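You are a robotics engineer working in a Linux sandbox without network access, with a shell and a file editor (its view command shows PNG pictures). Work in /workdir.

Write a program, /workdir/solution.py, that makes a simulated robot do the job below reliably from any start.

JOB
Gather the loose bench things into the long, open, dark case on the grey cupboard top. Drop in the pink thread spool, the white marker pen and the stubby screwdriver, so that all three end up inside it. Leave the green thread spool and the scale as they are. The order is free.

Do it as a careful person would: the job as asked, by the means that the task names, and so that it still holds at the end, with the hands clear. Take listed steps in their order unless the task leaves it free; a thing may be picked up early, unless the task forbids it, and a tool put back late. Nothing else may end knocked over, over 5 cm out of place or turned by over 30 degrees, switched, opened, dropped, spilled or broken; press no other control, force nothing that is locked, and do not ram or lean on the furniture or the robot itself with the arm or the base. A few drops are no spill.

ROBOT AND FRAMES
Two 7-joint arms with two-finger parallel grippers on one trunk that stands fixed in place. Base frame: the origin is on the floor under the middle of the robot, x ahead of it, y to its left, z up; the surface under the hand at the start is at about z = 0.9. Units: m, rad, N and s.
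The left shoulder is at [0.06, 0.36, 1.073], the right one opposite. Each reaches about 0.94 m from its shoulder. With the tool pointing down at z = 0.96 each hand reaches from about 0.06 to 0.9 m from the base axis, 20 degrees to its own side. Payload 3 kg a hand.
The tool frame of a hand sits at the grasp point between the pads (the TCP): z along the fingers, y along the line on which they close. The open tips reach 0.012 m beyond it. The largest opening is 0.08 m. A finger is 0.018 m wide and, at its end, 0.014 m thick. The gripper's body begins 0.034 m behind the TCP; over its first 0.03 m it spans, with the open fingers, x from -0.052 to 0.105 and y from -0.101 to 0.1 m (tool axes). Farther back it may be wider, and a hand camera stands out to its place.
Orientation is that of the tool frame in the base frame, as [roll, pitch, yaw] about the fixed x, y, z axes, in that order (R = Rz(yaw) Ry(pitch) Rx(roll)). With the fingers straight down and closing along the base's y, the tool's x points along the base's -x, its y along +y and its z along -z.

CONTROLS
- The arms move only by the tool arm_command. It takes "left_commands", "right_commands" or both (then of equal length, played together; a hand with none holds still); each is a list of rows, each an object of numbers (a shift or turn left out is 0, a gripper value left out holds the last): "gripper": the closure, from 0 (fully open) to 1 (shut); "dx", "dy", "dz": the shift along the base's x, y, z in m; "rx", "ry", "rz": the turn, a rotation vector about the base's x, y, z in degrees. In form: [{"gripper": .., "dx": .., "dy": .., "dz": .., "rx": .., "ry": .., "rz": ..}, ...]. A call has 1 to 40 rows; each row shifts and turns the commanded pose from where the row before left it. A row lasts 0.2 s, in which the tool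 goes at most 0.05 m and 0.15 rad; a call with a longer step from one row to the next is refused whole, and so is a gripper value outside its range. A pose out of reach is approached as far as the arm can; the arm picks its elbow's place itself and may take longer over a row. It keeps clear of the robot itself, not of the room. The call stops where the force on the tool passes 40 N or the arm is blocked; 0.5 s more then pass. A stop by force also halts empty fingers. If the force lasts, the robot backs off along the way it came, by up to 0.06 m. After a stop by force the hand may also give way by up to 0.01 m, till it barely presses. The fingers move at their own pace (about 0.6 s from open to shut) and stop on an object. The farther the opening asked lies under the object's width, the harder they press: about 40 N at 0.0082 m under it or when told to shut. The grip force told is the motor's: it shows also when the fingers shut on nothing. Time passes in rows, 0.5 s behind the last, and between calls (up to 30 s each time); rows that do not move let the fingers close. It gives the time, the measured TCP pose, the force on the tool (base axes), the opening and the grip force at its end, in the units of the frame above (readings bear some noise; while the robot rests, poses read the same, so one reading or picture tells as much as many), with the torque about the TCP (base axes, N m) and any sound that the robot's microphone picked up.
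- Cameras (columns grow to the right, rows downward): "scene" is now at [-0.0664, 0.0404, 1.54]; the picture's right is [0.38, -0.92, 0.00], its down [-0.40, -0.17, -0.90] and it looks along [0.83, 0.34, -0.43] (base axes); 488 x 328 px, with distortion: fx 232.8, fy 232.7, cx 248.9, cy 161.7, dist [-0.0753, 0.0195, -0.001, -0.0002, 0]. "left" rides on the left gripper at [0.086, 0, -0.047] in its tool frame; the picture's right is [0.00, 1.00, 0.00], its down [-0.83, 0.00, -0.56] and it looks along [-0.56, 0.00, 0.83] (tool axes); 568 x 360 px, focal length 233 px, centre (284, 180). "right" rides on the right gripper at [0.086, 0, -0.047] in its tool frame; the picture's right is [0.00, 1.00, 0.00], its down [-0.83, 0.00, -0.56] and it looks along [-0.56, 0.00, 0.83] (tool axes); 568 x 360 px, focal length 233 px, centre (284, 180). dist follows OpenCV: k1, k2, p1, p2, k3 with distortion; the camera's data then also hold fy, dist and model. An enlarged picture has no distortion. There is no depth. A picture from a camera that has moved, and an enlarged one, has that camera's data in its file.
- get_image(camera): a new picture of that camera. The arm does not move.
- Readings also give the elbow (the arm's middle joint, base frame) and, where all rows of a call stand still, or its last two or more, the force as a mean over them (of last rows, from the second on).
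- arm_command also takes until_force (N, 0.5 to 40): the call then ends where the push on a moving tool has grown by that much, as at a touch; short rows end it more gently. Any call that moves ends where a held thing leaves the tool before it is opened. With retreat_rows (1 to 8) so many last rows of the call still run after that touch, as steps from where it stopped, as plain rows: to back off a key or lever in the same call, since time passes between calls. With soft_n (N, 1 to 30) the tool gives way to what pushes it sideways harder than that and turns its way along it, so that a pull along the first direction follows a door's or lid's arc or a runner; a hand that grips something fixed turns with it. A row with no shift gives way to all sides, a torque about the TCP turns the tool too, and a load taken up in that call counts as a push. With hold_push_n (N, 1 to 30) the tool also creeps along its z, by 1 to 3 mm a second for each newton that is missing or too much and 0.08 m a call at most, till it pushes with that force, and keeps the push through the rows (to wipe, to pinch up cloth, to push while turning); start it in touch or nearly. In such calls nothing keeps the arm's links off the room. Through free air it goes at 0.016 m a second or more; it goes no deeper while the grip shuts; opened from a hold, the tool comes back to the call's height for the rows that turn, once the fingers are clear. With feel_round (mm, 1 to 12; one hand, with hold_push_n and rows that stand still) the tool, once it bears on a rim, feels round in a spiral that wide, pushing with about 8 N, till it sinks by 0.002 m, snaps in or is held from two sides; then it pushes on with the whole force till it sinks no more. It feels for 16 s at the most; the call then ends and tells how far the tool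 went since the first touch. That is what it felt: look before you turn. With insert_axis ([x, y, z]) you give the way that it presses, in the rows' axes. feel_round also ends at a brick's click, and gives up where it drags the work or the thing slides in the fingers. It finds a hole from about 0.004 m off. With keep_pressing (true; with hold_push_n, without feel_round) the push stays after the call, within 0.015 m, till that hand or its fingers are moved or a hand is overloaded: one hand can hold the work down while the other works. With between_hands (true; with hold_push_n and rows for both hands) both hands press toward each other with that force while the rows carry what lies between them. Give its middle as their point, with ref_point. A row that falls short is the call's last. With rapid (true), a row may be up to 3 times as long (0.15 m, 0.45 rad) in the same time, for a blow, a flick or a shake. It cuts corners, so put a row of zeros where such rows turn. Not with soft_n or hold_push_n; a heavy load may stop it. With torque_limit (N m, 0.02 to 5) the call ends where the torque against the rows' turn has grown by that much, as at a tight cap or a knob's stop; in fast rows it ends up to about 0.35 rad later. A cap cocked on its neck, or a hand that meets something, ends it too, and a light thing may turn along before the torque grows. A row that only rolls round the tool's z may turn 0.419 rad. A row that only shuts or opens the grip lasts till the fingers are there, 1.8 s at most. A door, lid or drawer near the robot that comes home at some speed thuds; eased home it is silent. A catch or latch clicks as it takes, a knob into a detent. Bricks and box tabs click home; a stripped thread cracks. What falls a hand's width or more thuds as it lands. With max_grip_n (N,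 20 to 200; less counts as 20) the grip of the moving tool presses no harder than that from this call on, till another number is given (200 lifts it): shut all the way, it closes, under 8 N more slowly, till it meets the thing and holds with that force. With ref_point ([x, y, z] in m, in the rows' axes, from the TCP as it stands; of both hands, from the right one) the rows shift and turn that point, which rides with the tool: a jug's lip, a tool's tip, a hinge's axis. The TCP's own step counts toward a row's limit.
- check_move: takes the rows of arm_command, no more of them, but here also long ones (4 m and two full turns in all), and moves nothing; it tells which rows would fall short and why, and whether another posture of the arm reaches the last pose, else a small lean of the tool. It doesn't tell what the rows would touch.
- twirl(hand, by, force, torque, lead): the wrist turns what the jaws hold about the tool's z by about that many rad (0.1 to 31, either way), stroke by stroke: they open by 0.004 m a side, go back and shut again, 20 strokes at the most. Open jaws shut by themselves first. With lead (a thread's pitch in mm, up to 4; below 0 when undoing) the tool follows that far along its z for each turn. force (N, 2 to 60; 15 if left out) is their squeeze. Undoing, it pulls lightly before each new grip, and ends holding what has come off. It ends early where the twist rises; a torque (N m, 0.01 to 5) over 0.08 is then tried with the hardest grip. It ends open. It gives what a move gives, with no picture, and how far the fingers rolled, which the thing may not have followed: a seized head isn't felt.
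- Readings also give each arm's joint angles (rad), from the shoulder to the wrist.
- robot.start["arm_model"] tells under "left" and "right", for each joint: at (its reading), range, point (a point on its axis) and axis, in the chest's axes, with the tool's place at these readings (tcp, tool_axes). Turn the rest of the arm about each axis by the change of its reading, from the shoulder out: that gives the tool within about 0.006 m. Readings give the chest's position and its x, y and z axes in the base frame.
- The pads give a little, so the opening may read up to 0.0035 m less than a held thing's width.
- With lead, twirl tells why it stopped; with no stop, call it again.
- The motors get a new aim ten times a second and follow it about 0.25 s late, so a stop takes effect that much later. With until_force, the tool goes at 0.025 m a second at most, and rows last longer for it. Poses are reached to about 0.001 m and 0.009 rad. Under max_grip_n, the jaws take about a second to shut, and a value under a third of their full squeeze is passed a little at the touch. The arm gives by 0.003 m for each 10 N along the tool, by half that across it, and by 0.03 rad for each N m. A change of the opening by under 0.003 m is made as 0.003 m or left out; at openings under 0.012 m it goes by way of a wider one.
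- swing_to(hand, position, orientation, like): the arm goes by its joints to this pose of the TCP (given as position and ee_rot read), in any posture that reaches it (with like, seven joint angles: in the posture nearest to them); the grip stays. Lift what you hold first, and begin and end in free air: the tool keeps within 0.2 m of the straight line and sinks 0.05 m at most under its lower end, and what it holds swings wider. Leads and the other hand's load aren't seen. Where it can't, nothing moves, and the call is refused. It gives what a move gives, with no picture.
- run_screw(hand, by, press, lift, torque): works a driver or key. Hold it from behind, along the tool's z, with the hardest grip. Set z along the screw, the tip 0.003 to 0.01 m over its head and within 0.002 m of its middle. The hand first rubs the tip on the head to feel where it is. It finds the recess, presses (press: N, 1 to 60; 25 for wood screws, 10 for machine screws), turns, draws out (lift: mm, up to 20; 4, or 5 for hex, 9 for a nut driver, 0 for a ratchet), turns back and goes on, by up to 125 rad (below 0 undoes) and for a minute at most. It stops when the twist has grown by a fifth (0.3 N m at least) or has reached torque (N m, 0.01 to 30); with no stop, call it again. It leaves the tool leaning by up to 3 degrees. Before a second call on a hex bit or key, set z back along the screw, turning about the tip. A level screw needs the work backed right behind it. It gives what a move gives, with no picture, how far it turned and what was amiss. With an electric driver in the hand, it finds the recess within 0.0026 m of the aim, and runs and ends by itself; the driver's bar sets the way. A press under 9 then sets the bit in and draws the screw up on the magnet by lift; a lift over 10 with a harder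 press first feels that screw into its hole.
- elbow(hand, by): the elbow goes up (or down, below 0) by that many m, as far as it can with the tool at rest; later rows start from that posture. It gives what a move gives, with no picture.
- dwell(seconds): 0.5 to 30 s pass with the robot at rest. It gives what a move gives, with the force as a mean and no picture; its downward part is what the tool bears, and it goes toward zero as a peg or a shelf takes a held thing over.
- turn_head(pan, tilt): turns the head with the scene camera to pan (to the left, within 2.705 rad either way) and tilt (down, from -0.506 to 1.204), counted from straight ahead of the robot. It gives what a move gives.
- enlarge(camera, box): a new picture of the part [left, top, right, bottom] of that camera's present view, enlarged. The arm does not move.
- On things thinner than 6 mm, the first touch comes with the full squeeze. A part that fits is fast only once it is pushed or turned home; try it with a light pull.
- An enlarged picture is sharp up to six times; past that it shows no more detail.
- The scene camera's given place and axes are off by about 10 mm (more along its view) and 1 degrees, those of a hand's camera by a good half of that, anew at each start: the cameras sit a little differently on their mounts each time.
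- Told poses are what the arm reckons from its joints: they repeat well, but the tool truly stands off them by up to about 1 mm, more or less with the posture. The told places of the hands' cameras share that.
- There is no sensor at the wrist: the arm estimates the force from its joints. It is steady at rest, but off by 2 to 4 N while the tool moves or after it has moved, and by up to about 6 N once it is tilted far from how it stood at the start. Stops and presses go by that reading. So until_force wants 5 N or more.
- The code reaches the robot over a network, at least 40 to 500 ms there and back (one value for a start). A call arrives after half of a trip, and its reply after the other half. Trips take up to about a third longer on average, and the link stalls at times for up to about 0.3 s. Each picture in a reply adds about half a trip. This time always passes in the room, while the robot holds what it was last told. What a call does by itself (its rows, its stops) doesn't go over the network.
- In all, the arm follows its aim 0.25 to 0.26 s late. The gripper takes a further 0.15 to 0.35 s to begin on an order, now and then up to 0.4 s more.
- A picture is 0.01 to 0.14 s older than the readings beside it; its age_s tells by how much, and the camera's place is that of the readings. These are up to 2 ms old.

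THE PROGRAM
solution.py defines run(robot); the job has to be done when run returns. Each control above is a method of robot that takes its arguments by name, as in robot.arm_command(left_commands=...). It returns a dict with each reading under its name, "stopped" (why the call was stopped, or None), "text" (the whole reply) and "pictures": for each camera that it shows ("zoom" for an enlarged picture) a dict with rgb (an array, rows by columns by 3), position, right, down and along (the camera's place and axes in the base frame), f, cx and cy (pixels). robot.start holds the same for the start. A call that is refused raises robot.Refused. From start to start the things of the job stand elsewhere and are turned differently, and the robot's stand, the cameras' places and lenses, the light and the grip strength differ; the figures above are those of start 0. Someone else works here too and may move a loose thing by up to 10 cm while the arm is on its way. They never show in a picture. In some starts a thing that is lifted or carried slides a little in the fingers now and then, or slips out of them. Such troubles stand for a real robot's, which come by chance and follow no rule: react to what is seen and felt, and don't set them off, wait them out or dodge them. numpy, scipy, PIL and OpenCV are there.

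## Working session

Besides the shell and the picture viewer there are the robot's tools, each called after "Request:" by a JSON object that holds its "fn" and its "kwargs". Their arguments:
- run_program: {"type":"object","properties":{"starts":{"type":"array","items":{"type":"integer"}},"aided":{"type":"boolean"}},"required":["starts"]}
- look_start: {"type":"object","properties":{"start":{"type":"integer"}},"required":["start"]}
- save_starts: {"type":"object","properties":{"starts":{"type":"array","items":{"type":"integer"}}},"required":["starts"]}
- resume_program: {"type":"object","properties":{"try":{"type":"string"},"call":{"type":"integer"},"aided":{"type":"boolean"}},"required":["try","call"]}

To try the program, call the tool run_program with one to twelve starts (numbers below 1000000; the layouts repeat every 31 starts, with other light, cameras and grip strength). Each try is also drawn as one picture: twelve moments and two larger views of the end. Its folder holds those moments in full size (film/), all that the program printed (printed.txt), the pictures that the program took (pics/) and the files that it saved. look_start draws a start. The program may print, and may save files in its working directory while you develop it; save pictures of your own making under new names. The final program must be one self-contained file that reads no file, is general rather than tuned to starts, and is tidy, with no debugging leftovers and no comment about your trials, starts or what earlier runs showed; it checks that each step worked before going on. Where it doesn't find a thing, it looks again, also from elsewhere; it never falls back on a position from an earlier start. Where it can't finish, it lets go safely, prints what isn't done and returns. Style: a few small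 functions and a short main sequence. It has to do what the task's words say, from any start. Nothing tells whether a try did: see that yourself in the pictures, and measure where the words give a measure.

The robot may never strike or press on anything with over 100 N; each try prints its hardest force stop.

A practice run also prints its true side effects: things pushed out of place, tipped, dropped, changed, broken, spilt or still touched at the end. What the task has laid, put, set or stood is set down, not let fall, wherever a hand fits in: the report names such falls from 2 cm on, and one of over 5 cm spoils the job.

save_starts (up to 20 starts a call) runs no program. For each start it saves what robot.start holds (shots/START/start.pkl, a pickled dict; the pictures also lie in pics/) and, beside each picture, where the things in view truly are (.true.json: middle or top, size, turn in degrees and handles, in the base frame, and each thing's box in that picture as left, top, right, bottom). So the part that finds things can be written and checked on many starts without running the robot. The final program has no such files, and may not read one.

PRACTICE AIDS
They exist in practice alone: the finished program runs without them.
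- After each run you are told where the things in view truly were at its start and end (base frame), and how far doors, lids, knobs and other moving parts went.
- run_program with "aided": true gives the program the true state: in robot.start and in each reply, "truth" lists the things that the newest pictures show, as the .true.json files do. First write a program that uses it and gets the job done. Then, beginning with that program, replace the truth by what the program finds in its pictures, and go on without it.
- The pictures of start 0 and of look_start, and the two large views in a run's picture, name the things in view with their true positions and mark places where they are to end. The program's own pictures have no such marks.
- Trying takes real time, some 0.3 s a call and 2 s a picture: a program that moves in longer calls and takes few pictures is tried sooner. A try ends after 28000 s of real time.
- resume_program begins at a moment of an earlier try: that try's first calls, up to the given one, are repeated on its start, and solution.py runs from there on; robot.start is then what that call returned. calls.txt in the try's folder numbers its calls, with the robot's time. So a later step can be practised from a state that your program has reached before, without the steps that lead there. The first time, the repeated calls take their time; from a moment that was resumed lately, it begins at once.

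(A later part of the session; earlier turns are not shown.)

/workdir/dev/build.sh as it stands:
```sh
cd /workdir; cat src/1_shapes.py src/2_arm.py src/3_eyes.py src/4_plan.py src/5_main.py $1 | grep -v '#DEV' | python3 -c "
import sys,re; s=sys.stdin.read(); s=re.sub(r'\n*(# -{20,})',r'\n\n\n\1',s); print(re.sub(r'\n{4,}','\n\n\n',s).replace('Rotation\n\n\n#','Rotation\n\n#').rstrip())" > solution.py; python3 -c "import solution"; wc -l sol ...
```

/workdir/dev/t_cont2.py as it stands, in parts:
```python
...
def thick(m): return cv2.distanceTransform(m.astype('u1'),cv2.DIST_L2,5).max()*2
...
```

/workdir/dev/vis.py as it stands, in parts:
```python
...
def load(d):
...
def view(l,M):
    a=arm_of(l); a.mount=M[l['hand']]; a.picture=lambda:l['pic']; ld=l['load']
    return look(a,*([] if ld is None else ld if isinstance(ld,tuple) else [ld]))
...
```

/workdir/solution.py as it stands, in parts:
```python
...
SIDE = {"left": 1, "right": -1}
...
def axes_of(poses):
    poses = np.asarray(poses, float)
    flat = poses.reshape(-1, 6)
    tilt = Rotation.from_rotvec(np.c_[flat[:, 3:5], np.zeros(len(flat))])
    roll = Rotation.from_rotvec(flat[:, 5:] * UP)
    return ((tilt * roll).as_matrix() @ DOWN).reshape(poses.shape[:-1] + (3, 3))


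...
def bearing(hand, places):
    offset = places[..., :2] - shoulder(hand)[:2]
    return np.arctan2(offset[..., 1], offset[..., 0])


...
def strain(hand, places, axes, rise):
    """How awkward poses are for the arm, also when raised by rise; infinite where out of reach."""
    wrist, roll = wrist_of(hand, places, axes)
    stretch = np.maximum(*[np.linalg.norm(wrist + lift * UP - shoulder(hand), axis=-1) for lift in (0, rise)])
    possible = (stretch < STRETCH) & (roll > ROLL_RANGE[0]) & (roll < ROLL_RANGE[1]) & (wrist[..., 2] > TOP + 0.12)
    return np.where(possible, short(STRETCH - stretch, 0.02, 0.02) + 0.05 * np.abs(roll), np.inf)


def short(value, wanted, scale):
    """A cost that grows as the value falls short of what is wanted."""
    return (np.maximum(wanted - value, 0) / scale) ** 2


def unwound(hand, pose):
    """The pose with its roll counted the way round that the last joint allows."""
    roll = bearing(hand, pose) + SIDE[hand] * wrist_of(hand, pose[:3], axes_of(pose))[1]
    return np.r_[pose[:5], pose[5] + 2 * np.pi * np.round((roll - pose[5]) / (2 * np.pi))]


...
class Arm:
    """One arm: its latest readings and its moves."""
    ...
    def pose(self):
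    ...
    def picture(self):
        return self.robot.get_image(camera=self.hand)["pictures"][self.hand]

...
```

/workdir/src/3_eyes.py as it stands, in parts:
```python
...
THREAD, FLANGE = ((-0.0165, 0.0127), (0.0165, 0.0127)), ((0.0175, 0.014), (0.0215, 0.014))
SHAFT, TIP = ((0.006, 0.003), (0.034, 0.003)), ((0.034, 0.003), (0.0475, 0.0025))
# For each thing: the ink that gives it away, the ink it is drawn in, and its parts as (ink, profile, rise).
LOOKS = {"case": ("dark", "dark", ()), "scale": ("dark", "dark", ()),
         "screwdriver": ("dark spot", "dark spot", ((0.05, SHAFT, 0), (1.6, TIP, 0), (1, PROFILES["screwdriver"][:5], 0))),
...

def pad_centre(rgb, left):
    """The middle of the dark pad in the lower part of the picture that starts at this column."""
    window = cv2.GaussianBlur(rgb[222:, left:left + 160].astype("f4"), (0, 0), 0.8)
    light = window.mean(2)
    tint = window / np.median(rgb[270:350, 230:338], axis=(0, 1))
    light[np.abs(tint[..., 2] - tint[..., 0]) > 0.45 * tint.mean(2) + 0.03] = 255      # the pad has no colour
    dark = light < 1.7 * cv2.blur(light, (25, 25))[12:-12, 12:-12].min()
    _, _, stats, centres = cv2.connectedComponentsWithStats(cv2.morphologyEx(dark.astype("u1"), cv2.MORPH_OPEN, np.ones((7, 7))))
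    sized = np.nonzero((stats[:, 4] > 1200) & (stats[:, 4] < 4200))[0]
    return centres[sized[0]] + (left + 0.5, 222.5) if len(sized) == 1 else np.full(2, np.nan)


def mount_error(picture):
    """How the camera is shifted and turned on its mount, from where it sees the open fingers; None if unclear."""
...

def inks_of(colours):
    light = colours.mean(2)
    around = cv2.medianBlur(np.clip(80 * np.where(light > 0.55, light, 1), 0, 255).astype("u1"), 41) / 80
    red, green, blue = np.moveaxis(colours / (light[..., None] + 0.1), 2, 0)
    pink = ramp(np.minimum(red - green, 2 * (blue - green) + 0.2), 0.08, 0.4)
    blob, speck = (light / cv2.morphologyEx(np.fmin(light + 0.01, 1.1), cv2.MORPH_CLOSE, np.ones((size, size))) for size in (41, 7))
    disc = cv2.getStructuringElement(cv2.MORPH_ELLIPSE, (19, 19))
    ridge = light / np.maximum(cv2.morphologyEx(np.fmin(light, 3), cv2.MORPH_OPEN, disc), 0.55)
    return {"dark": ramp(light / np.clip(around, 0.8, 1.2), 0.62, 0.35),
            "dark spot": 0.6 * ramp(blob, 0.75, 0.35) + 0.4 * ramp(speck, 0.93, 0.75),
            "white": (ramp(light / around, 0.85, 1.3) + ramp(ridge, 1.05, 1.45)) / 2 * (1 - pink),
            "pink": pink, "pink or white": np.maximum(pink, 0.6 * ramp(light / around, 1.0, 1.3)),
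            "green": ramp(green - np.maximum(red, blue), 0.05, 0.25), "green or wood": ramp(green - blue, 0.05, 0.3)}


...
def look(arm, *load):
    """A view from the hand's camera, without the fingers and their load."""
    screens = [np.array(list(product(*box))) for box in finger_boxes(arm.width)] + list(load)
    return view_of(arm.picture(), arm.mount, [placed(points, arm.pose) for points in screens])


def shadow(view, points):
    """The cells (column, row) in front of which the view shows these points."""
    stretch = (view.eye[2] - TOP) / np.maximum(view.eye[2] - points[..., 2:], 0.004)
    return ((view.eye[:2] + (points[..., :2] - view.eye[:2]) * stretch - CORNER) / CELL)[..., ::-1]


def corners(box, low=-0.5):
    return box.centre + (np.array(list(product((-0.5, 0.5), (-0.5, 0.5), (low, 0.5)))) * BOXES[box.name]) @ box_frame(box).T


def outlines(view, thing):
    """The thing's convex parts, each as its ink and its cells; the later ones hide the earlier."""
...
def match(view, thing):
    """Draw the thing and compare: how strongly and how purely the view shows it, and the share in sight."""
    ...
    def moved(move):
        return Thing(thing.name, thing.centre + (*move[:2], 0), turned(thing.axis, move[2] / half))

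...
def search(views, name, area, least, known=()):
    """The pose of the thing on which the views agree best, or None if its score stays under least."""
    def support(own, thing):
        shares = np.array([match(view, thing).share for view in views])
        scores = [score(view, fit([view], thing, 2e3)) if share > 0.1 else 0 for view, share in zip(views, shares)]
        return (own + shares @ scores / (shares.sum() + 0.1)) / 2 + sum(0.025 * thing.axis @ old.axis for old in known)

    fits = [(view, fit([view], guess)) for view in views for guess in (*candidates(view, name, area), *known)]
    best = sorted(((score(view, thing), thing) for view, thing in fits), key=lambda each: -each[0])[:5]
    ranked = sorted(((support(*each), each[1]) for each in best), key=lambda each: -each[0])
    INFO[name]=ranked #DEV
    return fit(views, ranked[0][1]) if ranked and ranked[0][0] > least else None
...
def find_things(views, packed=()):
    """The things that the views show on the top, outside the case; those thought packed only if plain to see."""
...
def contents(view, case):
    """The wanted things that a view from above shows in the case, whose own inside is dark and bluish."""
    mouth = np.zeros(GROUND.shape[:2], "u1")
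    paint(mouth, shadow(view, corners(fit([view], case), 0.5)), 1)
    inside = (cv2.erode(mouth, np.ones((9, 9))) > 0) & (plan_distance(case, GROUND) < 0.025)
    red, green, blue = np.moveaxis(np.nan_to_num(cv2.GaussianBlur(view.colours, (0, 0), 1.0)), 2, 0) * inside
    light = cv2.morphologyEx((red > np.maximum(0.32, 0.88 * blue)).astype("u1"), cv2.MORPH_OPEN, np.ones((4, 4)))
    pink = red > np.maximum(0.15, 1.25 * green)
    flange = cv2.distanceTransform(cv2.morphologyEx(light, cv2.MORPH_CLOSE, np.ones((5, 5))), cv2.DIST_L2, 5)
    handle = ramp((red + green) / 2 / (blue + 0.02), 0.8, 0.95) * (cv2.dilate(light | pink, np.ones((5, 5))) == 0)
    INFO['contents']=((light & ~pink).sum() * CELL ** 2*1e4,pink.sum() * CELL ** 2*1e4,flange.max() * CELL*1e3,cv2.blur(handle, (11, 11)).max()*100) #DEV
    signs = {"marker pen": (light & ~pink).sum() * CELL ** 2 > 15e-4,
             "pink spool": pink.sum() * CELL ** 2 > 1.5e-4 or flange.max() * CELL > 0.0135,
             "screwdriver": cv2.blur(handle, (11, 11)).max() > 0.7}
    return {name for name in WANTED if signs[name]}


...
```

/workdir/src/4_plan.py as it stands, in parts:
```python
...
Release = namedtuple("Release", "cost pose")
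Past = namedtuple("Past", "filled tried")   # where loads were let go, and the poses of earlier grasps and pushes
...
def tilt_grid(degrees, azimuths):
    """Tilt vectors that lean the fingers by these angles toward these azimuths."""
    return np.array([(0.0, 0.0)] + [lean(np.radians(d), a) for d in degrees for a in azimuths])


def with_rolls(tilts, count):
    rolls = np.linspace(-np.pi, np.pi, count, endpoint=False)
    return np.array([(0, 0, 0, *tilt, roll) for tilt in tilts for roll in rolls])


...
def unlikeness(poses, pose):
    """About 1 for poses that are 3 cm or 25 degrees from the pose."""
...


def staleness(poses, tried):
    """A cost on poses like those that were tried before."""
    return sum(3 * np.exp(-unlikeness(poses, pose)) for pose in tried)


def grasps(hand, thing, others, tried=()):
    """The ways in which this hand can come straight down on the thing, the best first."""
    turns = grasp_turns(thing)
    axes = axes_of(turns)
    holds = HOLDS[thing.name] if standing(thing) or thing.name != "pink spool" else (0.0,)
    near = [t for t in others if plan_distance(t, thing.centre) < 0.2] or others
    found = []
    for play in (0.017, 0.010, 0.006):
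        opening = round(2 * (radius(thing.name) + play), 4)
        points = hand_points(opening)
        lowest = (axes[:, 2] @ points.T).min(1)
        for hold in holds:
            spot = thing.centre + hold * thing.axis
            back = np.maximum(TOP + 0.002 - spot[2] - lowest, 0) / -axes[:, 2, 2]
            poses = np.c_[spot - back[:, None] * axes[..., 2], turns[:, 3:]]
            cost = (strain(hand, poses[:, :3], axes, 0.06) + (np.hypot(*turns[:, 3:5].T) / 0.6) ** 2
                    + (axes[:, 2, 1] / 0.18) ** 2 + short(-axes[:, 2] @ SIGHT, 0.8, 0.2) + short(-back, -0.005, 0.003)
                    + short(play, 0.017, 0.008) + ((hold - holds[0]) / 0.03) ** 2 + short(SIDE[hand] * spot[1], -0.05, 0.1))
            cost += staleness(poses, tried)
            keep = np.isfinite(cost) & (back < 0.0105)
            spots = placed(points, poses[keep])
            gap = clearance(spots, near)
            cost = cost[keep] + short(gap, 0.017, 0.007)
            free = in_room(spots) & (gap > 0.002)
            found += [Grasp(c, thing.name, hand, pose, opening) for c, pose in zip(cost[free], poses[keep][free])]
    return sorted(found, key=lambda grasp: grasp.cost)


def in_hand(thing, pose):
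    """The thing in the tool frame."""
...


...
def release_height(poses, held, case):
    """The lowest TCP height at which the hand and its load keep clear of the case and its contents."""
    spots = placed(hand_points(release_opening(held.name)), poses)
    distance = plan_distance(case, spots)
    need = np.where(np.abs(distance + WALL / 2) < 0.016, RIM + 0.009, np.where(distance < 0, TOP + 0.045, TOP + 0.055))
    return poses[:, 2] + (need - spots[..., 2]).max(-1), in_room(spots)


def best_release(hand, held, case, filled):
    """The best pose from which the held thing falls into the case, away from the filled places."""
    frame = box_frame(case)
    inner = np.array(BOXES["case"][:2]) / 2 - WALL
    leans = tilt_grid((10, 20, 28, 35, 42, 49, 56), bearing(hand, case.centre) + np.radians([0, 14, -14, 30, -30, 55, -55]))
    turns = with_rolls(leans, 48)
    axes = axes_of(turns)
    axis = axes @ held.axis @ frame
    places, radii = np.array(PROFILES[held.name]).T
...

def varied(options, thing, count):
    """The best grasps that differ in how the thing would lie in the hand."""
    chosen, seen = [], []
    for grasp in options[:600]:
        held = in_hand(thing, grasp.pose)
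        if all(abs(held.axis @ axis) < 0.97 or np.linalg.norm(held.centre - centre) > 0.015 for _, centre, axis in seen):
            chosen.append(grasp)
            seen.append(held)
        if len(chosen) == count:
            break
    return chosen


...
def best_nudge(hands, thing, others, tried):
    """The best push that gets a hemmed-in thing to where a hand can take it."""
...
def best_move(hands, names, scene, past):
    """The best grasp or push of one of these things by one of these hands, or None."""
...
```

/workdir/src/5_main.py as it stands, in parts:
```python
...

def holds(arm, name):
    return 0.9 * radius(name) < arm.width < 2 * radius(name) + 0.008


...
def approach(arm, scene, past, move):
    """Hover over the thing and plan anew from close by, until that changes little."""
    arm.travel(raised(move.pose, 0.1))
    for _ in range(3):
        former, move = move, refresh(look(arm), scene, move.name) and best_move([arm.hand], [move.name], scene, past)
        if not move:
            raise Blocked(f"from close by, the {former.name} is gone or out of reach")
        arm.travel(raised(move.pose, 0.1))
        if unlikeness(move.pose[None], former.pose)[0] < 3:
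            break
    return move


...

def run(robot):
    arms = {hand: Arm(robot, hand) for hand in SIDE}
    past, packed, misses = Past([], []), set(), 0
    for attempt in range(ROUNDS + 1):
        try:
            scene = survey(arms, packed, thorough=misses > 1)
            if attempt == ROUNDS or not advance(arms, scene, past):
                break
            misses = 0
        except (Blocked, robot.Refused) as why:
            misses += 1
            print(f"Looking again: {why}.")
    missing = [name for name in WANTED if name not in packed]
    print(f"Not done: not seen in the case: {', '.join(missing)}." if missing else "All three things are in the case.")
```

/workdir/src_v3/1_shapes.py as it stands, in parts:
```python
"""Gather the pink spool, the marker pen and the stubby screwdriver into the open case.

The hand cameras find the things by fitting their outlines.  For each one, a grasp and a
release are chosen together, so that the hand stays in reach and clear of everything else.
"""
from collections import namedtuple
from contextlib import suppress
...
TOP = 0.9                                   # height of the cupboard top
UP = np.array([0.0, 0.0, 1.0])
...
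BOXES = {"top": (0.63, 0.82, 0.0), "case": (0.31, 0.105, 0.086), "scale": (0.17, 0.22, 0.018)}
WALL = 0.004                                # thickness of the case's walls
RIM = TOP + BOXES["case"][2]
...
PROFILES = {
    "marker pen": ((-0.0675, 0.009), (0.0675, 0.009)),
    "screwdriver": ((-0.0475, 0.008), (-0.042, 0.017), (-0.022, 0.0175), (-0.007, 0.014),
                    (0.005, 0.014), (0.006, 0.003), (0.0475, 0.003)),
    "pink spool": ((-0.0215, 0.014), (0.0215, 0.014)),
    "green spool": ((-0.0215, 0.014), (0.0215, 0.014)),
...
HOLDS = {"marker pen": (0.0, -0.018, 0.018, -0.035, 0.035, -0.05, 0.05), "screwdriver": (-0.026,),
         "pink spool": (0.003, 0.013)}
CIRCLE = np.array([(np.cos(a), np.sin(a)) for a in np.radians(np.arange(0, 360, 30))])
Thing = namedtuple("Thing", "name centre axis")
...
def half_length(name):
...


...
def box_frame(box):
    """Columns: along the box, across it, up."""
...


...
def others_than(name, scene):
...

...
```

```bash
cd /workdir; cp -r src src_v4; sh dev/build.sh; awk 'length>120 {print FILENAME": "FNR": "length": "$0}' src/*.py | grep -v '#DEV'; python3 -m pyflakes solution.py 2>&1 | head; grep -c . solution.py; grep -n "^def \|^class " solution.py | wc -l
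```

```text
1054 solution.py
src/1_shapes.py: 72: 123:     ring = CIRCLE @ [across, (y * across[2] - z * across[1], z * across[0] - x * across[2], x * across[1] - y * across[0])]
src/1_shapes.py: 96: 131:     return np.linalg.norm(thing.centre - other.centre) + half_length(thing.name) * np.linalg.norm(np.cross(thing.axis, other.axis))
src/3_eyes.py: 16: 123:          "screwdriver": ("dark spot", "dark spot", ((0.05, SHAFT, 0), (1.6, TIP, 0), (1, PROFILES["screwdriver"][:5], 0))),
src/3_eyes.py: 29: 129:     _, _, stats, centres = cv2.connectedComponentsWithStats(cv2.morphologyEx(dark.astype("u1"), cv2.MORPH_OPEN, np.ones((7, 7))))
src/3_eyes.py: 36: 127:     rays = np.array([(pad_centre(picture["rgb"], left) - (picture["cx"], picture["cy"])) / picture["f"] for left in (70, 338)])
src/3_eyes.py: 53: 125:         return picture["f"] * local[..., :2] / np.maximum(local[..., 2:], 0.004) + (picture["cx"] - 0.5, picture["cy"] - 0.5)
src/3_eyes.py: 75: 132:     blob, speck = (light / cv2.morphologyEx(np.fmin(light + 0.01, 1.1), cv2.MORPH_CLOSE, np.ones((size, size))) for size in (41, 7))
src/3_eyes.py: 106: 124:     return box.centre + (np.array(list(product((-0.5, 0.5), (-0.5, 0.5), (low, 0.5)))) * BOXES[box.name]) @ box_frame(box).T
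src/3_eyes.py: 122: 127:     low, high = np.clip(cells.min(0) - 9, 0, np.subtract(size, 1)).astype(int), np.clip(cells.max(0) + 10, 1, size).astype(int)
src/3_eyes.py: 146: 122:     return moved(minimize(lambda move: stiffness * move @ move - sum(match(view, moved(move)).strength for view in views),
src/3_eyes.py: 148: 131:                           options={"initial_simplex": (0.003 + 0.08 * half) * np.eye(4, 3, -1), "xatol": 4e-4, "fatol": np.inf}).x)
src/3_eyes.py: 160: 123:     lying, upright = [Thing(name, middle, axis) for axis in axes], [Thing(name, np.r_[place, TOP + half_length(name)], UP)]
src/3_eyes.py: 239: 122:     return view._replace(inks={name: np.where(beyond & (name != "dark"), np.nan, ink) for name, ink in view.inks.items()})
src/3_eyes.py: 247: 138:         for _, points in [(1, shadow(view, corners(thing, 0)))] if thing.name == "case" and "dark" not in name else outlines(view, thing):
src/3_eyes.py: 305: 139:     own, *slid = [match(view, now._replace(centre=now.centre + shift * now.axis * (1, 1, 0))) for shift in (0, -0.05, -0.025, 0.025, 0.05)]
src/4_plan.py: 42: 127:     return ((poses[:, :3] - pose[:3]) ** 2).sum(1) / 0.03 ** 2 + ((axes_of(poses) - axes_of(pose)) ** 2).sum((1, 2)) / 0.6 ** 2
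src/4_plan.py: 67: 124:                     + short(play, 0.017, 0.008) + ((hold - holds[0]) / 0.03) ** 2 + short(SIDE[hand] * spot[1], -0.05, 0.1))
src/4_plan.py: 106: 124:     leans = tilt_grid((10, 20, 28, 35, 42, 49, 56), bearing(hand, case.centre) + np.radians([0, 14, -14, 30, -30, 55, -55]))
src/4_plan.py: 143: 121:         if all(abs(held.axis @ axis) < 0.97 or np.linalg.norm(held.centre - centre) > 0.015 for _, centre, axis in seen):
src/4_plan.py: 217: 125:     cost = cost[keep] + short(gap, 0.017, 0.006) + (np.hypot(*poses[keep, 3:5].T) / 0.6) ** 2 + staleness(poses[keep], tried)
python3.13: No module named pyflakes
835
93
```

```bash
cd /workdir && python3 - <<'E'
def edit(p,pairs):
    s=open(p).read()
    for a,b in pairs:
        assert s.count(a)==1,(p,a,s.count(a))
        s=s.replace(a,b)
    open(p,'w').write(s)

edit('src/1_shapes.py',[
('''"""Gather the pink spool, the marker pen and the stubby screwdriver into the open case.

The hand cameras find the things by fitting their outlines.  For each one, a grasp and a
release are chosen together, so that the hand stays in reach and clear of everything else.
"""''','''"""Gather the pink spool, the marker pen and the stubby screwdriver into the open case.

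In each round the hand cameras survey the top, by fitting the things' outlines, and look into
the case.  Then one thing is fetched: its grasp and its release are chosen together, so that
the hand stays in reach and clear of everything else.  A step that fails ends the round.
"""'''),
('''    ring = CIRCLE @ [across, (y * across[2] - z * across[1], z * across[0] - x * across[2], x * across[1] - y * across[0])]
''','''    ring = CIRCLE @ [across, np.array([(0, -z, y), (z, 0, -x), (-y, x, 0)]) @ across]
'''),
('''    return np.linalg.norm(thing.centre - other.centre) + half_length(thing.name) * np.linalg.norm(np.cross(thing.axis, other.axis))
''','''    swing = half_length(thing.name) * np.linalg.norm(np.cross(thing.axis, other.axis))
    return np.linalg.norm(thing.centre - other.centre) + swing
'''),
])

edit('src/3_eyes.py',[
('''SHAFT, TIP = ((0.006, 0.003), (0.034, 0.003)), ((0.034, 0.003), (0.0475, 0.0025))
''','''SHAFT, TIP = ((0.006, 0.003), (0.034, 0.003)), ((0.034, 0.003), (0.0475, 0.0025))
HANDLE = PROFILES["screwdriver"][:5]
'''),
('(1, PROFILES["screwdriver"][:5], 0)','(1, HANDLE, 0)'),
('''    _, _, stats, centres = cv2.connectedComponentsWithStats(cv2.morphologyEx(dark.astype("u1"), cv2.MORPH_OPEN, np.ones((7, 7))))
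''','''    _, _, stats, centres = cv2.connectedComponentsWithStats(opened(dark.astype("u1"), 7))
'''),
('''def pad_centre(''','''def opened(image, size):
    """The image without bright details narrower than size."""
    return cv2.morphologyEx(image, cv2.MORPH_OPEN, np.ones((size, size)))


def closed(image, size):
    """The image without dark details narrower than size."""
    return cv2.morphologyEx(image, cv2.MORPH_CLOSE, np.ones((size, size)))


def pad_centre('''),
('''    rays = np.array([(pad_centre(picture["rgb"], left) - (picture["cx"], picture["cy"])) / picture["f"] for left in (70, 338)])
''','''    pads = np.array([pad_centre(picture["rgb"], left) for left in (70, 338)])
    rays = (pads - (picture["cx"], picture["cy"])) / picture["f"]
'''),
('''        return picture["f"] * local[..., :2] / np.maximum(local[..., 2:], 0.004) + (picture["cx"] - 0.5, picture["cy"] - 0.5)
''','''        return picture["f"] * local[..., :2] / np.maximum(local[..., 2:], 0.004) + (picture["cx"], picture["cy"]) - 0.5
'''),
('''def inks_of(colours):
''','''def inks_of(colours):
    """How much each cell has of each look."""
'''),
('''    blob, speck = (light / cv2.morphologyEx(np.fmin(light + 0.01, 1.1), cv2.MORPH_CLOSE, np.ones((size, size))) for size in (41, 7))
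''','''    blob, speck = (light / closed(np.fmin(light + 0.01, 1.1), size) for size in (41, 7))
'''),
('''def corners(box, low=-0.5):
    return box.centre + (np.array(list(product((-0.5, 0.5), (-0.5, 0.5), (low, 0.5)))) * BOXES[box.name]) @ box_frame(box).T
''','''def corners(box, low=-0.5):
    """The corners of the box, or of its part from the level low (-0.5 to 0.5) upward."""
    shares = np.array(list(product((-0.5, 0.5), (-0.5, 0.5), (low, 0.5))))
    return box.centre + (shares * BOXES[box.name]) @ box_frame(box).T
'''),
('''    low, high = np.clip(cells.min(0) - 9, 0, np.subtract(size, 1)).astype(int), np.clip(cells.max(0) + 10, 1, size).astype(int)
''','''    low = np.clip(cells.min(0) - 9, 0, np.subtract(size, 1)).astype(int)
    high = np.clip(cells.max(0) + 10, 1, size).astype(int)
'''),
('''    return moved(minimize(lambda move: stiffness * move @ move - sum(match(view, moved(move)).strength for view in views),
                          np.zeros(3), method="Nelder-Mead",
                          options={"initial_simplex": (0.003 + 0.08 * half) * np.eye(4, 3, -1), "xatol": 4e-4, "fatol": np.inf}).x)
''','''    def cost(move):
        return stiffness * move @ move - sum(match(view, moved(move)).strength for view in views)

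    options = {"initial_simplex": (0.003 + 0.08 * half) * np.eye(4, 3, -1), "xatol": 4e-4, "fatol": np.inf}
    return moved(minimize(cost, np.zeros(3), method="Nelder-Mead", options=options).x)
'''),
('''    lying, upright = [Thing(name, middle, axis) for axis in axes], [Thing(name, np.r_[place, TOP + half_length(name)], UP)]
''','''    lying = [Thing(name, middle, axis) for axis in axes]
    upright = [Thing(name, np.r_[place, TOP + half_length(name)], UP)]
'''),
('''    """The pose of the thing on which the views agree best, or None if its score stays under least."""
''','''    """The pose on which the views agree best, a known one favoured; None if its score stays under least."""
'''),
('''    return view._replace(inks={name: np.where(beyond & (name != "dark"), np.nan, ink) for name, ink in view.inks.items()})
''','''    inks = {name: np.where(beyond & (name != "dark"), np.nan, ink) for name, ink in view.inks.items()}
    return view._replace(inks=inks)
'''),
('''        for _, points in [(1, shadow(view, corners(thing, 0)))] if thing.name == "case" and "dark" not in name else outlines(view, thing):
''','''        upper_half = thing.name == "case" and "dark" not in name
        for _, points in [(1, shadow(view, corners(thing, 0)))] if upper_half else outlines(view, thing):
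'''),
('''    light = cv2.morphologyEx((red > np.maximum(0.32, 0.88 * blue)).astype("u1"), cv2.MORPH_OPEN, np.ones((4, 4)))
''','''    light = opened((red > np.maximum(0.32, 0.88 * blue)).astype("u1"), 4)
'''),
('cv2.morphologyEx(light, cv2.MORPH_CLOSE, np.ones((5, 5)))','closed(light, 5)'),
('''    own, *slid = [match(view, now._replace(centre=now.centre + shift * now.axis * (1, 1, 0))) for shift in (0, -0.05, -0.025, 0.025, 0.05)]
''','''    own, *slid = [match(view, now._replace(centre=now.centre + shift * now.axis * (1, 1, 0)))
                  for shift in (0, -0.05, -0.025, 0.025, 0.05)]
'''),
])

edit('src/4_plan.py',[
('''    return ((poses[:, :3] - pose[:3]) ** 2).sum(1) / 0.03 ** 2 + ((axes_of(poses) - axes_of(pose)) ** 2).sum((1, 2)) / 0.6 ** 2
''','''    shift, turn = poses[..., :3] - pose[:3], axes_of(poses) - axes_of(pose)
    return (shift ** 2).sum(-1) / 0.03 ** 2 + (turn ** 2).sum((-1, -2)) / 0.6 ** 2
'''),
('''                    + short(play, 0.017, 0.008) + ((hold - holds[0]) / 0.03) ** 2 + short(SIDE[hand] * spot[1], -0.05, 0.1))
            cost += staleness(poses, tried)
''','''                    + short(play, 0.017, 0.008) + ((hold - places[0]) / 0.03) ** 2
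                    + short(SIDE[hand] * spot[1], -0.05, 0.1) + staleness(poses, tried))
'''),
('''    holds = HOLDS[thing.name] if standing''','''    places = HOLDS[thing.name] if standing'''),
('''        for hold in holds:''','''        for hold in places:'''),
('''        if all(abs(held.axis @ axis) < 0.97 or np.linalg.norm(held.centre - centre) > 0.015 for _, centre, axis in seen):
''','''        if all(abs(held.axis @ old.axis) < 0.97 or np.linalg.norm(held.centre - old.centre) > 0.015 for old in seen):
'''),
('''    cost = cost[keep] + short(gap, 0.017, 0.006) + (np.hypot(*poses[keep, 3:5].T) / 0.6) ** 2 + staleness(poses[keep], tried)
''','''    cost = (cost + (np.hypot(*poses[:, 3:5].T) / 0.6) ** 2 + staleness(poses, tried))[keep] + short(gap, 0.017, 0.006)
'''),
])
s=open('src/4_plan.py').read()
old=s[s.index('def best_release('):s.index('def varied(')]
new='''def extents(held, axes, case):
    """For each turn of the tool, how far the held thing reaches from its middle along the case's axes, both ways."""
    axis = (axes @ held.axis @ box_frame(case))[..., None]
    places, radii = np.array(PROFILES[held.name]).T
    bulge = np.sqrt(1 - np.minimum(axis ** 2, 1)) * radii
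    return (axis * places - bulge).min(-1), (axis * places + bulge).max(-1)


def drop_spots(hand, held, axes, case, filled):
    """For each turn of the tool, the best TCP over the case, away from the filled places, and its cost."""
    inner = np.array(BOXES["case"][:2]) / 2 - WALL
    low, high = extents(held, axes, case)
    spots = np.array(list(product(np.linspace(-0.12, 0.12, 21), np.linspace(-0.03, 0.03, 11))))
    margin = np.minimum(inner - spots - high[:, None, :2], inner + spots + low[:, None, :2]).min(-1)
    centres = case.centre * (1, 1, 0) + spots @ box_frame(case)[:, :2].T + (RIM + 0.02) * UP
    crowding = sum(np.exp(-(np.linalg.norm((centres - other)[:, :2], axis=1) / 0.06) ** 2) for other in filled)
    turn, spot = np.nonzero(margin > 0.012)
    tcp = centres[spot] - (axes @ held.centre)[turn]
    cost = np.full(margin.shape, np.inf)
    cost[turn, spot] = strain(hand, tcp, axes[turn], 0.05) + short(margin[turn, spot], 0.025, 0.012)
    cost += crowding + (spots[:, 0] / 0.3) ** 2
    return centres[cost.argmin(1)] - axes @ held.centre, cost.min(1)


def best_release(hand, held, case, filled):
    """The best pose from which the held thing falls into the case, or None."""
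    azimuths = bearing(hand, case.centre) + np.radians([0, 14, -14, 30, -30, 55, -55])
    poses = with_rolls(tilt_grid((10, 20, 28, 35, 42, 49, 56), azimuths), 48)
    poses[:, :3], cost = drop_spots(hand, held, axes_of(poses), case, filled)
    poses, cost = poses[np.isfinite(cost)], cost[np.isfinite(cost)]
    if not len(poses):
        return None
    axes = axes_of(poses)
    poses[:, 2], allowed = release_height(poses, held, case)
    bottom = poses[:, 2] + (axes @ held.centre + extents(held, axes, case)[0])[:, 2]
    poses[:, 2] += np.maximum(TOP + 0.045 - bottom, 0)
    height = poses[:, 2] + axes[:, 2] @ (held.centre + HOLDS[held.name][0] * held.axis) - RIM
    steep = (axes[:, 2] @ held.axis / 0.5) ** 2 * (half_length(held.name) > 0.03)     # a long thing is to land flat
    cost += 2 + height / 0.03 + (np.hypot(*poses[:, 3:5].T) / 0.8) ** 2 + steep
    cost[~allowed | np.isinf(strain(hand, poses[:, :3], axes, 0.0))] = np.inf
    return Release(cost.min(), unwound(hand, poses[cost.argmin()])) if np.isfinite(cost.min()) else None


'''
s=s.replace(old,new)
s=s.replace('"""The lowest TCP height at which the hand and its load keep clear of the case and its contents."""','"""The lowest TCP height at which the hand clears the case and its contents, and whether it is within the room."""')
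open('src/4_plan.py','w').write(s)
edit('src/5_main.py',[('unlikeness(move.pose[None], former.pose)[0] < 3','unlikeness(move.pose, former.pose) < 3'),
('''def run(robot):
''','''def run(robot):
    """Survey and fetch in turn, until nothing that is wanted lies outside the case."""
'''),
('''def holds(arm, name):
''','''def holds(arm, name):
    """Whether the fingers stand as far apart as the thing is thick."""
''')])
E
cp solution.py /tmp/sol_old.py; sh dev/build.sh; awk 'length>120 {print FNR": "length}' solution.py
cat > /tmp/cmp.py <<'E'
import sys,importlib.util,pickle,glob,numpy as np
def imp(p,n):
    s=importlib.util.spec_from_file_location(n,p); m=importlib.util.module_from_spec(s); s.loader.exec_module(m); return m
A,B=imp('/tmp/sol_old.py','a'),imp('/workdir/solution.py','b')
class R: pass
for d in ['012_start69','013_start79','013_start84','012_start73']:
    L=pickle.load(open(f'/workdir/runs/{d}/log.pkl','rb')); out=[]
    for m in (A,B):
        M={l['hand']:m.mount_error(l['pic']) for l in L if l['by']=='calibrate'}; vs=[]
        for l in [l for l in L if l['by']!='calibrate'][:3]:
            r=R(); r.start=l['reply']; a=m.Arm(r,l['hand']); a.mount=M[l['hand']]; a.picture=lambda:l['pic']; vs.append(m.look(a))
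        S=m.find_things(vs); o=[np.r_[t.centre,t.axis] for t in S.values()]
        for n in m.WANTED:
            mv=m.best_move(m.SIDE,[n],S,m.Past([S['case'].centre],[])); r=m.best_release(mv.hand,m.in_hand(S[n],mv.pose),S['case'],[S['case'].centre]); o+=[[mv.cost],mv.pose,r.pose if r else [0]]
        nd=m.best_nudge(m.SIDE,S['pink spool'],m.others_than('pink spool',S),[mv.pose]); o+=[[nd.cost],nd.pose] if nd else []
        out.append(np.concatenate(o))
    print(d,len(out[0]),np.abs(out[0]-out[1]).max(),m.contents(vs[2],S['case']))
E
python3 /tmp/cmp.py
```

```text
1088 solution.py
012_start69 88 0.0 set()
013_start79 88 4.440892098500626e-16 set()
013_start84 88 0.0 set()
012_start73 88 4.440892098500626e-16 set()
```

Request:
{"fn": "run_program", "kwargs": {"starts": [100,101,102,103,104,105,106,107,108,109,110,111]}}

```text
start 100: the program ran to its end; ended at 397 s after 140 calls; force stops 0; side effects: none; picture: runs/014_start100/film.png
truly, at the start (base frame, m): thread spool middle [0.907, -0.193, 0.921], turned 90.0 degrees; black case of eyelet boxes middle [0.893, -0.095, 0.943], turned 175.0 degrees; marker pen middle [0.595, -0.045, 0.909], turned -84.0 degrees; stubby screwdriver middle [0.712, 0.251, 0.916], turned 50.0 degrees; kitchen scale tare button middle [0.584, -0.335, 0.919], slid to -0.0 (shut 0.0, open 0.002); kitchen scale middle [0.67, -0.28, 0.909], turned -90.0 degrees
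truly, at the end (base frame, m): thread spool middle [0.9, -0.077, 0.918], turned -154.0 degrees; black case of eyelet boxes middle [0.893, -0.095, 0.943], turned 175.0 degrees; marker pen middle [0.829, -0.09, 0.914], turned 163.0 degrees; stubby screwdriver middle [0.822, -0.117, 0.921], turned 0.0 degrees
truly, parts that move: kitchen scale tare button slides from 0 (shut) to 2 (open) mm: -0 at the start, -0 to -0 on the way, -0 at the end; packing cupboard door turns from 0 (shut) to 108 (open) degrees: 0 at the start, 0 to 0 on the way, 0 at the end
Looking again: the left arm fell short: stopped in row 5 (left hand): the held thing left the tool; the commanded pose is now the measured one.
Looking again: the left arm fell short: stopped in row 9 (left hand): the held thing left the tool; the commanded pose is now the measured one.
All three things are in the case.

start 101: the program ran to its end; ended at 201 s after 84 calls; force stops 0; side effects: none; picture: runs/014_start101/film.png
truly, at the start (base frame, m): thread spool middle [0.718, 0.019, 0.921], turned -167.0 degrees; black case of eyelet boxes middle [0.85, -0.124, 0.943], turned 178.0 degrees; marker pen middle [0.708, 0.127, 0.909], turned -82.0 degrees; stubby screwdriver middle [0.766, 0.27, 0.916], turned -72.0 degrees; kitchen scale tare button middle [0.584, -0.335, 0.919], slid to -0.0 (shut 0.0, open 0.002); kitchen scale middle [0.67, -0.28, 0.909], turned -90.0 degrees
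truly, at the end (base frame, m): thread spool middle [0.779, -0.15, 0.918], turned 69.0 degrees; black case of eyelet boxes middle [0.85, -0.125, 0.943], turned 178.0 degrees; marker pen middle [0.873, -0.112, 0.913], turned 157.0 degrees; stubby screwdriver middle [0.721, -0.132, 0.942], turned -125.0 degrees
truly, parts that move: kitchen scale tare button slides from 0 (shut) to 2 (open) mm: -0 at the start, -0 to -0 on the way, -0 at the end
All three things are in the case.

start 102: the program ran to its end; ended at 249 s after 102 calls; force stops 0; side effects: none; picture: runs/014_start102/film.png
truly, at the start (base frame, m): thread spool middle [0.691, -0.142, 0.921], turned 166.0 degrees; black case of eyelet boxes middle [0.825, 0.158, 0.943], turned 75.0 degrees; marker pen middle [0.644, 0.042, 0.909], turned 10.0 degrees; stubby screwdriver middle [0.633, 0.211, 0.916], turned 83.0 degrees; kitchen scale tare button middle [0.634, -0.335, 0.919], slid to -0.0 (shut 0.0, open 0.002); kitchen scale middle [0.72, -0.28, 0.909], turned -90.0 degrees
truly, at the end (base frame, m): thread spool middle [0.824, 0.281, 0.918], turned 165.0 degrees; black case of eyelet boxes middle [0.826, 0.158, 0.943], turned 76.0 degrees; marker pen middle [0.817, 0.166, 0.912], turned -106.0 degrees; stubby screwdriver middle [0.793, 0.06, 0.918], turned -137.0 degrees
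truly, parts that move: kitchen scale tare button slides from 0 (shut) to 2 (open) mm: -0 at the start, -0 to -0 on the way, -0 at the end; packing cupboard door turns from 0 (shut) to 108 (open) degrees: 0 at the start, 0 to 0 on the way, 0 at the end
Looking again: the marker pen is not where it was.
All three things are in the case.

start 103: the program ran to its end; ended at 203 s after 84 calls; force stops 0; side effects: none; picture: runs/014_start103/film.png
truly, at the start (base frame, m): thread spool middle [0.555, 0.051, 0.921], turned 132.0 degrees; black case of eyelet boxes middle [0.943, 0.047, 0.943], turned -93.0 degrees; marker pen middle [0.567, -0.029, 0.909], turned -163.0 degrees; stubby screwdriver middle [0.698, -0.103, 0.916], turned -25.0 degrees; kitchen scale tare button middle [0.584, -0.335, 0.919], slid to -0.0 (shut 0.0, open 0.002); kitchen scale middle [0.67, -0.28, 0.909], turned -90.0 degrees; thread spool middle [0.86, -0.229, 0.921], turned 0.0 degrees
truly, at the end (base frame, m): thread spool middle [0.916, 0.002, 0.918], turned -144.0 degrees; black case of eyelet boxes middle [0.943, 0.047, 0.943], turned -93.0 degrees; marker pen middle [0.93, 0.076, 0.912], turned 87.0 degrees; stubby screwdriver middle [0.96, 0.067, 0.913], turned -113.0 degrees
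truly, parts that move: kitchen scale tare button slides from 0 (shut) to 2 (open) mm: -0 at the start, -0 to -0 on the way, -0 at the end; packing cupboard door turns from 0 (shut) to 108 (open) degrees: 0 at the start, 0 to 0 on the way, 0 at the end
All three things are in the case.

start 104: the program ran to its end; ended at 205 s after 83 calls; force stops 0; side effects: none; picture: runs/014_start104/film.png
truly, at the start (base frame, m): thread spool middle [0.834, -0.194, 0.921], turned 92.0 degrees; black case of eyelet boxes middle [0.921, 0.113, 0.943], turned -125.0 degrees; marker pen middle [0.642, 0.251, 0.909], turned -39.0 degrees; stubby screwdriver middle [0.609, -0.079, 0.916], turned 112.0 degrees; kitchen scale middle [0.67, -0.28, 0.909], turned -90.0 degrees; kitchen scale tare button middle [0.584, -0.335, 0.919], slid to -0.0 (shut 0.0, open 0.002); thread spool middle [0.906, -0.2, 0.921], turned 0.0 degrees
truly, at the end (base frame, m): thread spool middle [0.859, -0.01, 0.918], turned 54.0 degrees; black case of eyelet boxes middle [0.921, 0.113, 0.943], turned -125.0 degrees; marker pen middle [0.928, 0.055, 0.913], turned 57.0 degrees; stubby screwdriver middle [0.932, 0.159, 0.92], turned 32.0 degrees
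truly, parts that move: kitchen scale tare button slides from 0 (shut) to 2 (open) mm: -0 at the start, -0 to -0 on the way, -0 at the end; packing cupboard door turns from 0 (shut) to 108 (open) degrees: 0 at the start, 0 to 0 on the way, 0 at the end
All three things are in the case.

start 105: the program ran to its end; ended at 216 s after 84 calls; force stops 0; side effects: none; picture: runs/014_start105/film.png
truly, at the start (base frame, m): thread spool middle [0.669, -0.047, 0.921], turned -5.0 degrees; black case of eyelet boxes middle [0.891, 0.177, 0.943], turned 131.0 degrees; marker pen middle [0.559, 0.06, 0.909], turned 34.0 degrees; stubby screwdriver middle [0.631, 0.218, 0.916], turned 15.0 degrees; kitchen scale tare button middle [0.584, -0.335, 0.919], slid to -0.0 (shut 0.0, open 0.002); kitchen scale middle [0.67, -0.28, 0.909], turned -90.0 degrees
truly, at the end (base frame, m): thread spool middle [0.901, 0.141, 0.918], turned -29.0 degrees; black case of eyelet boxes middle [0.891, 0.177, 0.943], turned 131.0 degrees; marker pen middle [0.85, 0.203, 0.913], turned -27.0 degrees; stubby screwdriver middle [0.863, 0.247, 0.918], turned -11.0 degrees
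truly, parts that move: kitchen scale tare button slides from 0 (shut) to 2 (open) mm: -0 at the start, -0 to -0 on the way, -0 at the end; packing cupboard door turns from 0 (shut) to 108 (open) degrees: 0 at the start, 0 to 0 on the way, 0 at the end
All three things are in the case.

start 106: the program ran to its end; ended at 202 s after 84 calls; force stops 0; side effects: none; picture: runs/014_start106/film.png
truly, at the start (base frame, m): thread spool middle [0.741, -0.089, 0.921], turned 48.0 degrees; black case of eyelet boxes middle [0.958, 0.113, 0.943], turned -59.0 degrees; marker pen middle [0.528, -0.096, 0.909], turned 163.0 degrees; stubby screwdriver middle [0.635, 0.126, 0.916], turned -90.0 degrees; kitchen scale tare button middle [0.584, -0.335, 0.919], slid to -0.0 (shut 0.0, open 0.002); kitchen scale middle [0.67, -0.28, 0.909], turned -90.0 degrees; thread spool middle [0.934, -0.2, 0.921], turned 0.0 degrees
truly, at the end (base frame, m): thread spool middle [0.893, 0.209, 0.918], turned -138.0 degrees; black case of eyelet boxes middle [0.958, 0.113, 0.943], turned -59.0 degrees; marker pen middle [0.95, 0.156, 0.914], turned 97.0 degrees; stubby screwdriver middle [0.882, 0.166, 0.919], turned -71.0 degrees
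truly, parts that move: kitchen scale tare button slides from 0 (shut) to 2 (open) mm: -0 at the start, -0 to -0 on the way, -0 at the end; packing cupboard door turns from 0 (shut) to 108 (open) degrees: 0 at the start, 0 to 0 on the way, 0 at the end
All three things are in the case.

start 107: the program ran to its end; ended at 333 s after 139 calls; force stops 0; side effects: none; picture: runs/014_start107/film.png
truly, at the start (base frame, m): thread spool middle [0.878, -0.195, 0.921], turned 120.0 degrees; black case of eyelet boxes middle [0.9, 0.059, 0.943], turned 85.0 degrees; marker pen middle [0.536, -0.094, 0.909], turned -128.0 degrees; stubby screwdriver middle [0.717, 0.2, 0.916], turned 93.0 degrees; kitchen scale tare button middle [0.584, -0.335, 0.919], slid to -0.0 (shut 0.0, open 0.002); kitchen scale middle [0.67, -0.28, 0.909], turned -90.0 degrees
truly, at the end (base frame, m): thread spool middle [0.924, -0.063, 0.918], turned 179.0 degrees; black case of eyelet boxes middle [0.901, 0.059, 0.943], turned 85.0 degrees; marker pen middle [0.905, 0.109, 0.913], turned 74.0 degrees; stubby screwdriver middle [0.894, -0.021, 0.913], turned -109.0 degrees
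truly, parts that move: kitchen scale tare button slides from 0 (shut) to 2 (open) mm: -0 at the start, -0 to -0 on the way, -0 at the end; packing cupboard door turns from 0 (shut) to 108 (open) degrees: 0 at the start, 0 to 0 on the way, 0 at the end
Looking again: the marker pen is not where it was.
Looking again: the left arm fell short: stopped in row 4 (left hand): the held thing left the tool; the commanded pose is now the measured one.
Looking again: the right arm fell short: stopped in row 5 (right hand): the held thing left the tool; the commanded pose is now the measured one.
All three things are in the case.

start 108: the program ran to its end; ended at 275 s after 101 calls; force stops 0; side effects: none; picture: runs/014_start108/film.png
truly, at the start (base frame, m): thread spool middle [0.527, 0.19, 0.921], turned -44.0 degrees; black case of eyelet boxes middle [0.924, 0.189, 0.943], turned 29.0 degrees; marker pen middle [0.65, -0.078, 0.909], turned 59.0 degrees; stubby screwdriver middle [0.537, 0.074, 0.916], turned 99.0 degrees; kitchen scale tare button middle [0.584, -0.335, 0.919], slid to -0.0 (shut 0.0, open 0.002); kitchen scale middle [0.67, -0.28, 0.909], turned -90.0 degrees
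truly, at the end (base frame, m): thread spool middle [0.95, 0.192, 0.918], turned -38.0 degrees; black case of eyelet boxes middle [0.924, 0.189, 0.943], turned 29.0 degrees; marker pen middle [0.865, 0.174, 0.912], turned -134.0 degrees; stubby screwdriver middle [0.899, 0.139, 0.916], turned 21.0 degrees
truly, parts that move: kitchen scale tare button slides from 0 (shut) to 2 (open) mm: -0 at the start, -0 to -0 on the way, -0 at the end; packing cupboard door turns from 0 (shut) to 108 (open) degrees: 0 at the start, 0 to 0 on the way, 0 at the end
Looking again: the pink spool is not where it was.
All three things are in the case.

start 109: the program ran to its end; ended at 186 s after 84 calls; force stops 0; side effects: none; picture: runs/014_start109/film.png
truly, at the start (base frame, m): thread spool middle [0.658, 0.0, 0.921], turned -38.0 degrees; black case of eyelet boxes middle [0.923, 0.125, 0.943], turned 0.0 degrees; marker pen middle [0.871, -0.119, 0.909], turned 179.0 degrees; stubby screwdriver middle [0.626, 0.164, 0.916], turned 58.0 degrees; kitchen scale tare button middle [0.584, -0.285, 0.919], slid to -0.0 (shut 0.0, open 0.002); kitchen scale middle [0.67, -0.23, 0.909], turned -90.0 degrees
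truly, at the end (base frame, m): thread spool middle [0.9, 0.124, 0.918], turned -101.0 degrees; black case of eyelet boxes middle [0.923, 0.125, 0.943], turned 0.0 degrees; marker pen middle [0.853, 0.161, 0.914], turned -177.0 degrees; stubby screwdriver middle [0.907, 0.093, 0.92], turned -7.0 degrees
truly, parts that move: kitchen scale tare button slides from 0 (shut) to 2 (open) mm: -0 at the start, -0 to -0 on the way, -0 at the end; packing cupboard door turns from 0 (shut) to 108 (open) degrees: 0 at the start, 0 to 0 on the way, 0 at the end
All three things are in the case.

start 110: the program ran to its end; ended at 341 s after 119 calls; force stops 0; side effects: none; picture: runs/014_start110/film.png
truly, at the start (base frame, m): thread spool middle [0.737, -0.04, 0.921], turned 92.0 degrees; black case of eyelet boxes middle [0.935, 0.13, 0.943], turned 24.0 degrees; marker pen middle [0.663, -0.161, 0.909], turned 7.0 degrees; stubby screwdriver middle [0.577, -0.077, 0.916], turned 99.0 degrees; kitchen scale middle [0.67, -0.28, 0.909], turned -90.0 degrees; kitchen scale tare button middle [0.584, -0.335, 0.919], slid to -0.0 (shut 0.0, open 0.002)
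truly, at the end (base frame, m): thread spool middle [0.836, 0.058, 0.918], turned -112.0 degrees; black case of eyelet boxes middle [0.935, 0.13, 0.943], turned 24.0 degrees; marker pen middle [0.894, 0.092, 0.913], turned -168.0 degrees; stubby screwdriver middle [0.918, 0.142, 0.92], turned 48.0 degrees
truly, parts that move: kitchen scale tare button slides from 0 (shut) to 2 (open) mm: -0 at the start, -0 to -0 on the way, -0 at the end; packing cupboard door turns from 0 (shut) to 108 (open) degrees: 0 at the start, 0 to 0 on the way, 0 at the end
Looking again: the pink spool is not where it was.
All three things are in the case.

start 111: the program ran to its end; ended at 218 s after 85 calls; force stops 0; side effects: none; picture: runs/014_start111/film.png
truly, at the start (base frame, m): thread spool middle [0.789, -0.008, 0.921], turned 93.0 degrees; black case of eyelet boxes middle [0.957, 0.093, 0.943], turned 104.0 degrees; marker pen middle [0.608, 0.062, 0.909], turned -119.0 degrees; stubby screwdriver middle [0.777, 0.147, 0.916], turned -28.0 degrees; kitchen scale tare button middle [0.584, -0.285, 0.919], slid to -0.0 (shut 0.0, open 0.002); kitchen scale middle [0.67, -0.23, 0.909], turned -90.0 degrees
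truly, at the end (base frame, m): thread spool middle [0.901, 0.209, 0.938], turned -110.0 degrees; black case of eyelet boxes middle [0.957, 0.093, 0.943], turned 104.0 degrees; marker pen middle [0.978, 0.143, 0.913], turned 98.0 degrees; stubby screwdriver middle [0.941, 0.157, 0.92], turned -61.0 degrees
truly, parts that move: kitchen scale tare button slides from 0 (shut) to 2 (open) mm: -0 at the start, -0 to -0 on the way, -0 at the end; packing cupboard door turns from 0 (shut) to 108 (open) degrees: 0 at the start, 0 to 0 on the way, 0 at the end
All three things are in the case.
```

```bash
cd /workdir; ls runs/014_start101/pics | tail -6; cat > dev/lastpeek.py <<'E'
import sys,glob,json,cv2,numpy as np
ims=[]
for a in sys.argv[1:]:
  for d in sorted(glob.glob('/workdir/runs/'+a)):
    best=None
    for j in sorted(glob.glob(d+'/pics/*_left.json')+glob.glob(d+'/pics/*_right.json')):
        c=json.load(open(j))
        if 1.19<c['position'][2]<1.27 and c['along'][2]<-0.95: best=j
    im=cv2.imread(best.replace('.json','.png')).astype('f4')/255
    im=(255*np.clip(im*1.3,0,1)**0.6).astype('u1')[20:320,104:464].copy(); cv2.putText(im,d.split('_')[-1],(4,16),0,.55,(0,0,255),2); ims.append(im)
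n=min(4,len(ims))
while len(ims)%n: ims.append(ims[0]*0)
im=np.vstack([np.hstack(ims[i:i+n]) for i in range(0,len(ims),n)])
cv2.imwrite('/workdir/dev/a.png',cv2.resize(im,None,fx=1.6,fy=1.6) if len(ims)<3 else im)
E
python3 dev/lastpeek.py '014_*'
```

```text
098_left.json
098_left.png
099_right.json
099_right.png
102_right.json
102_right.png
```

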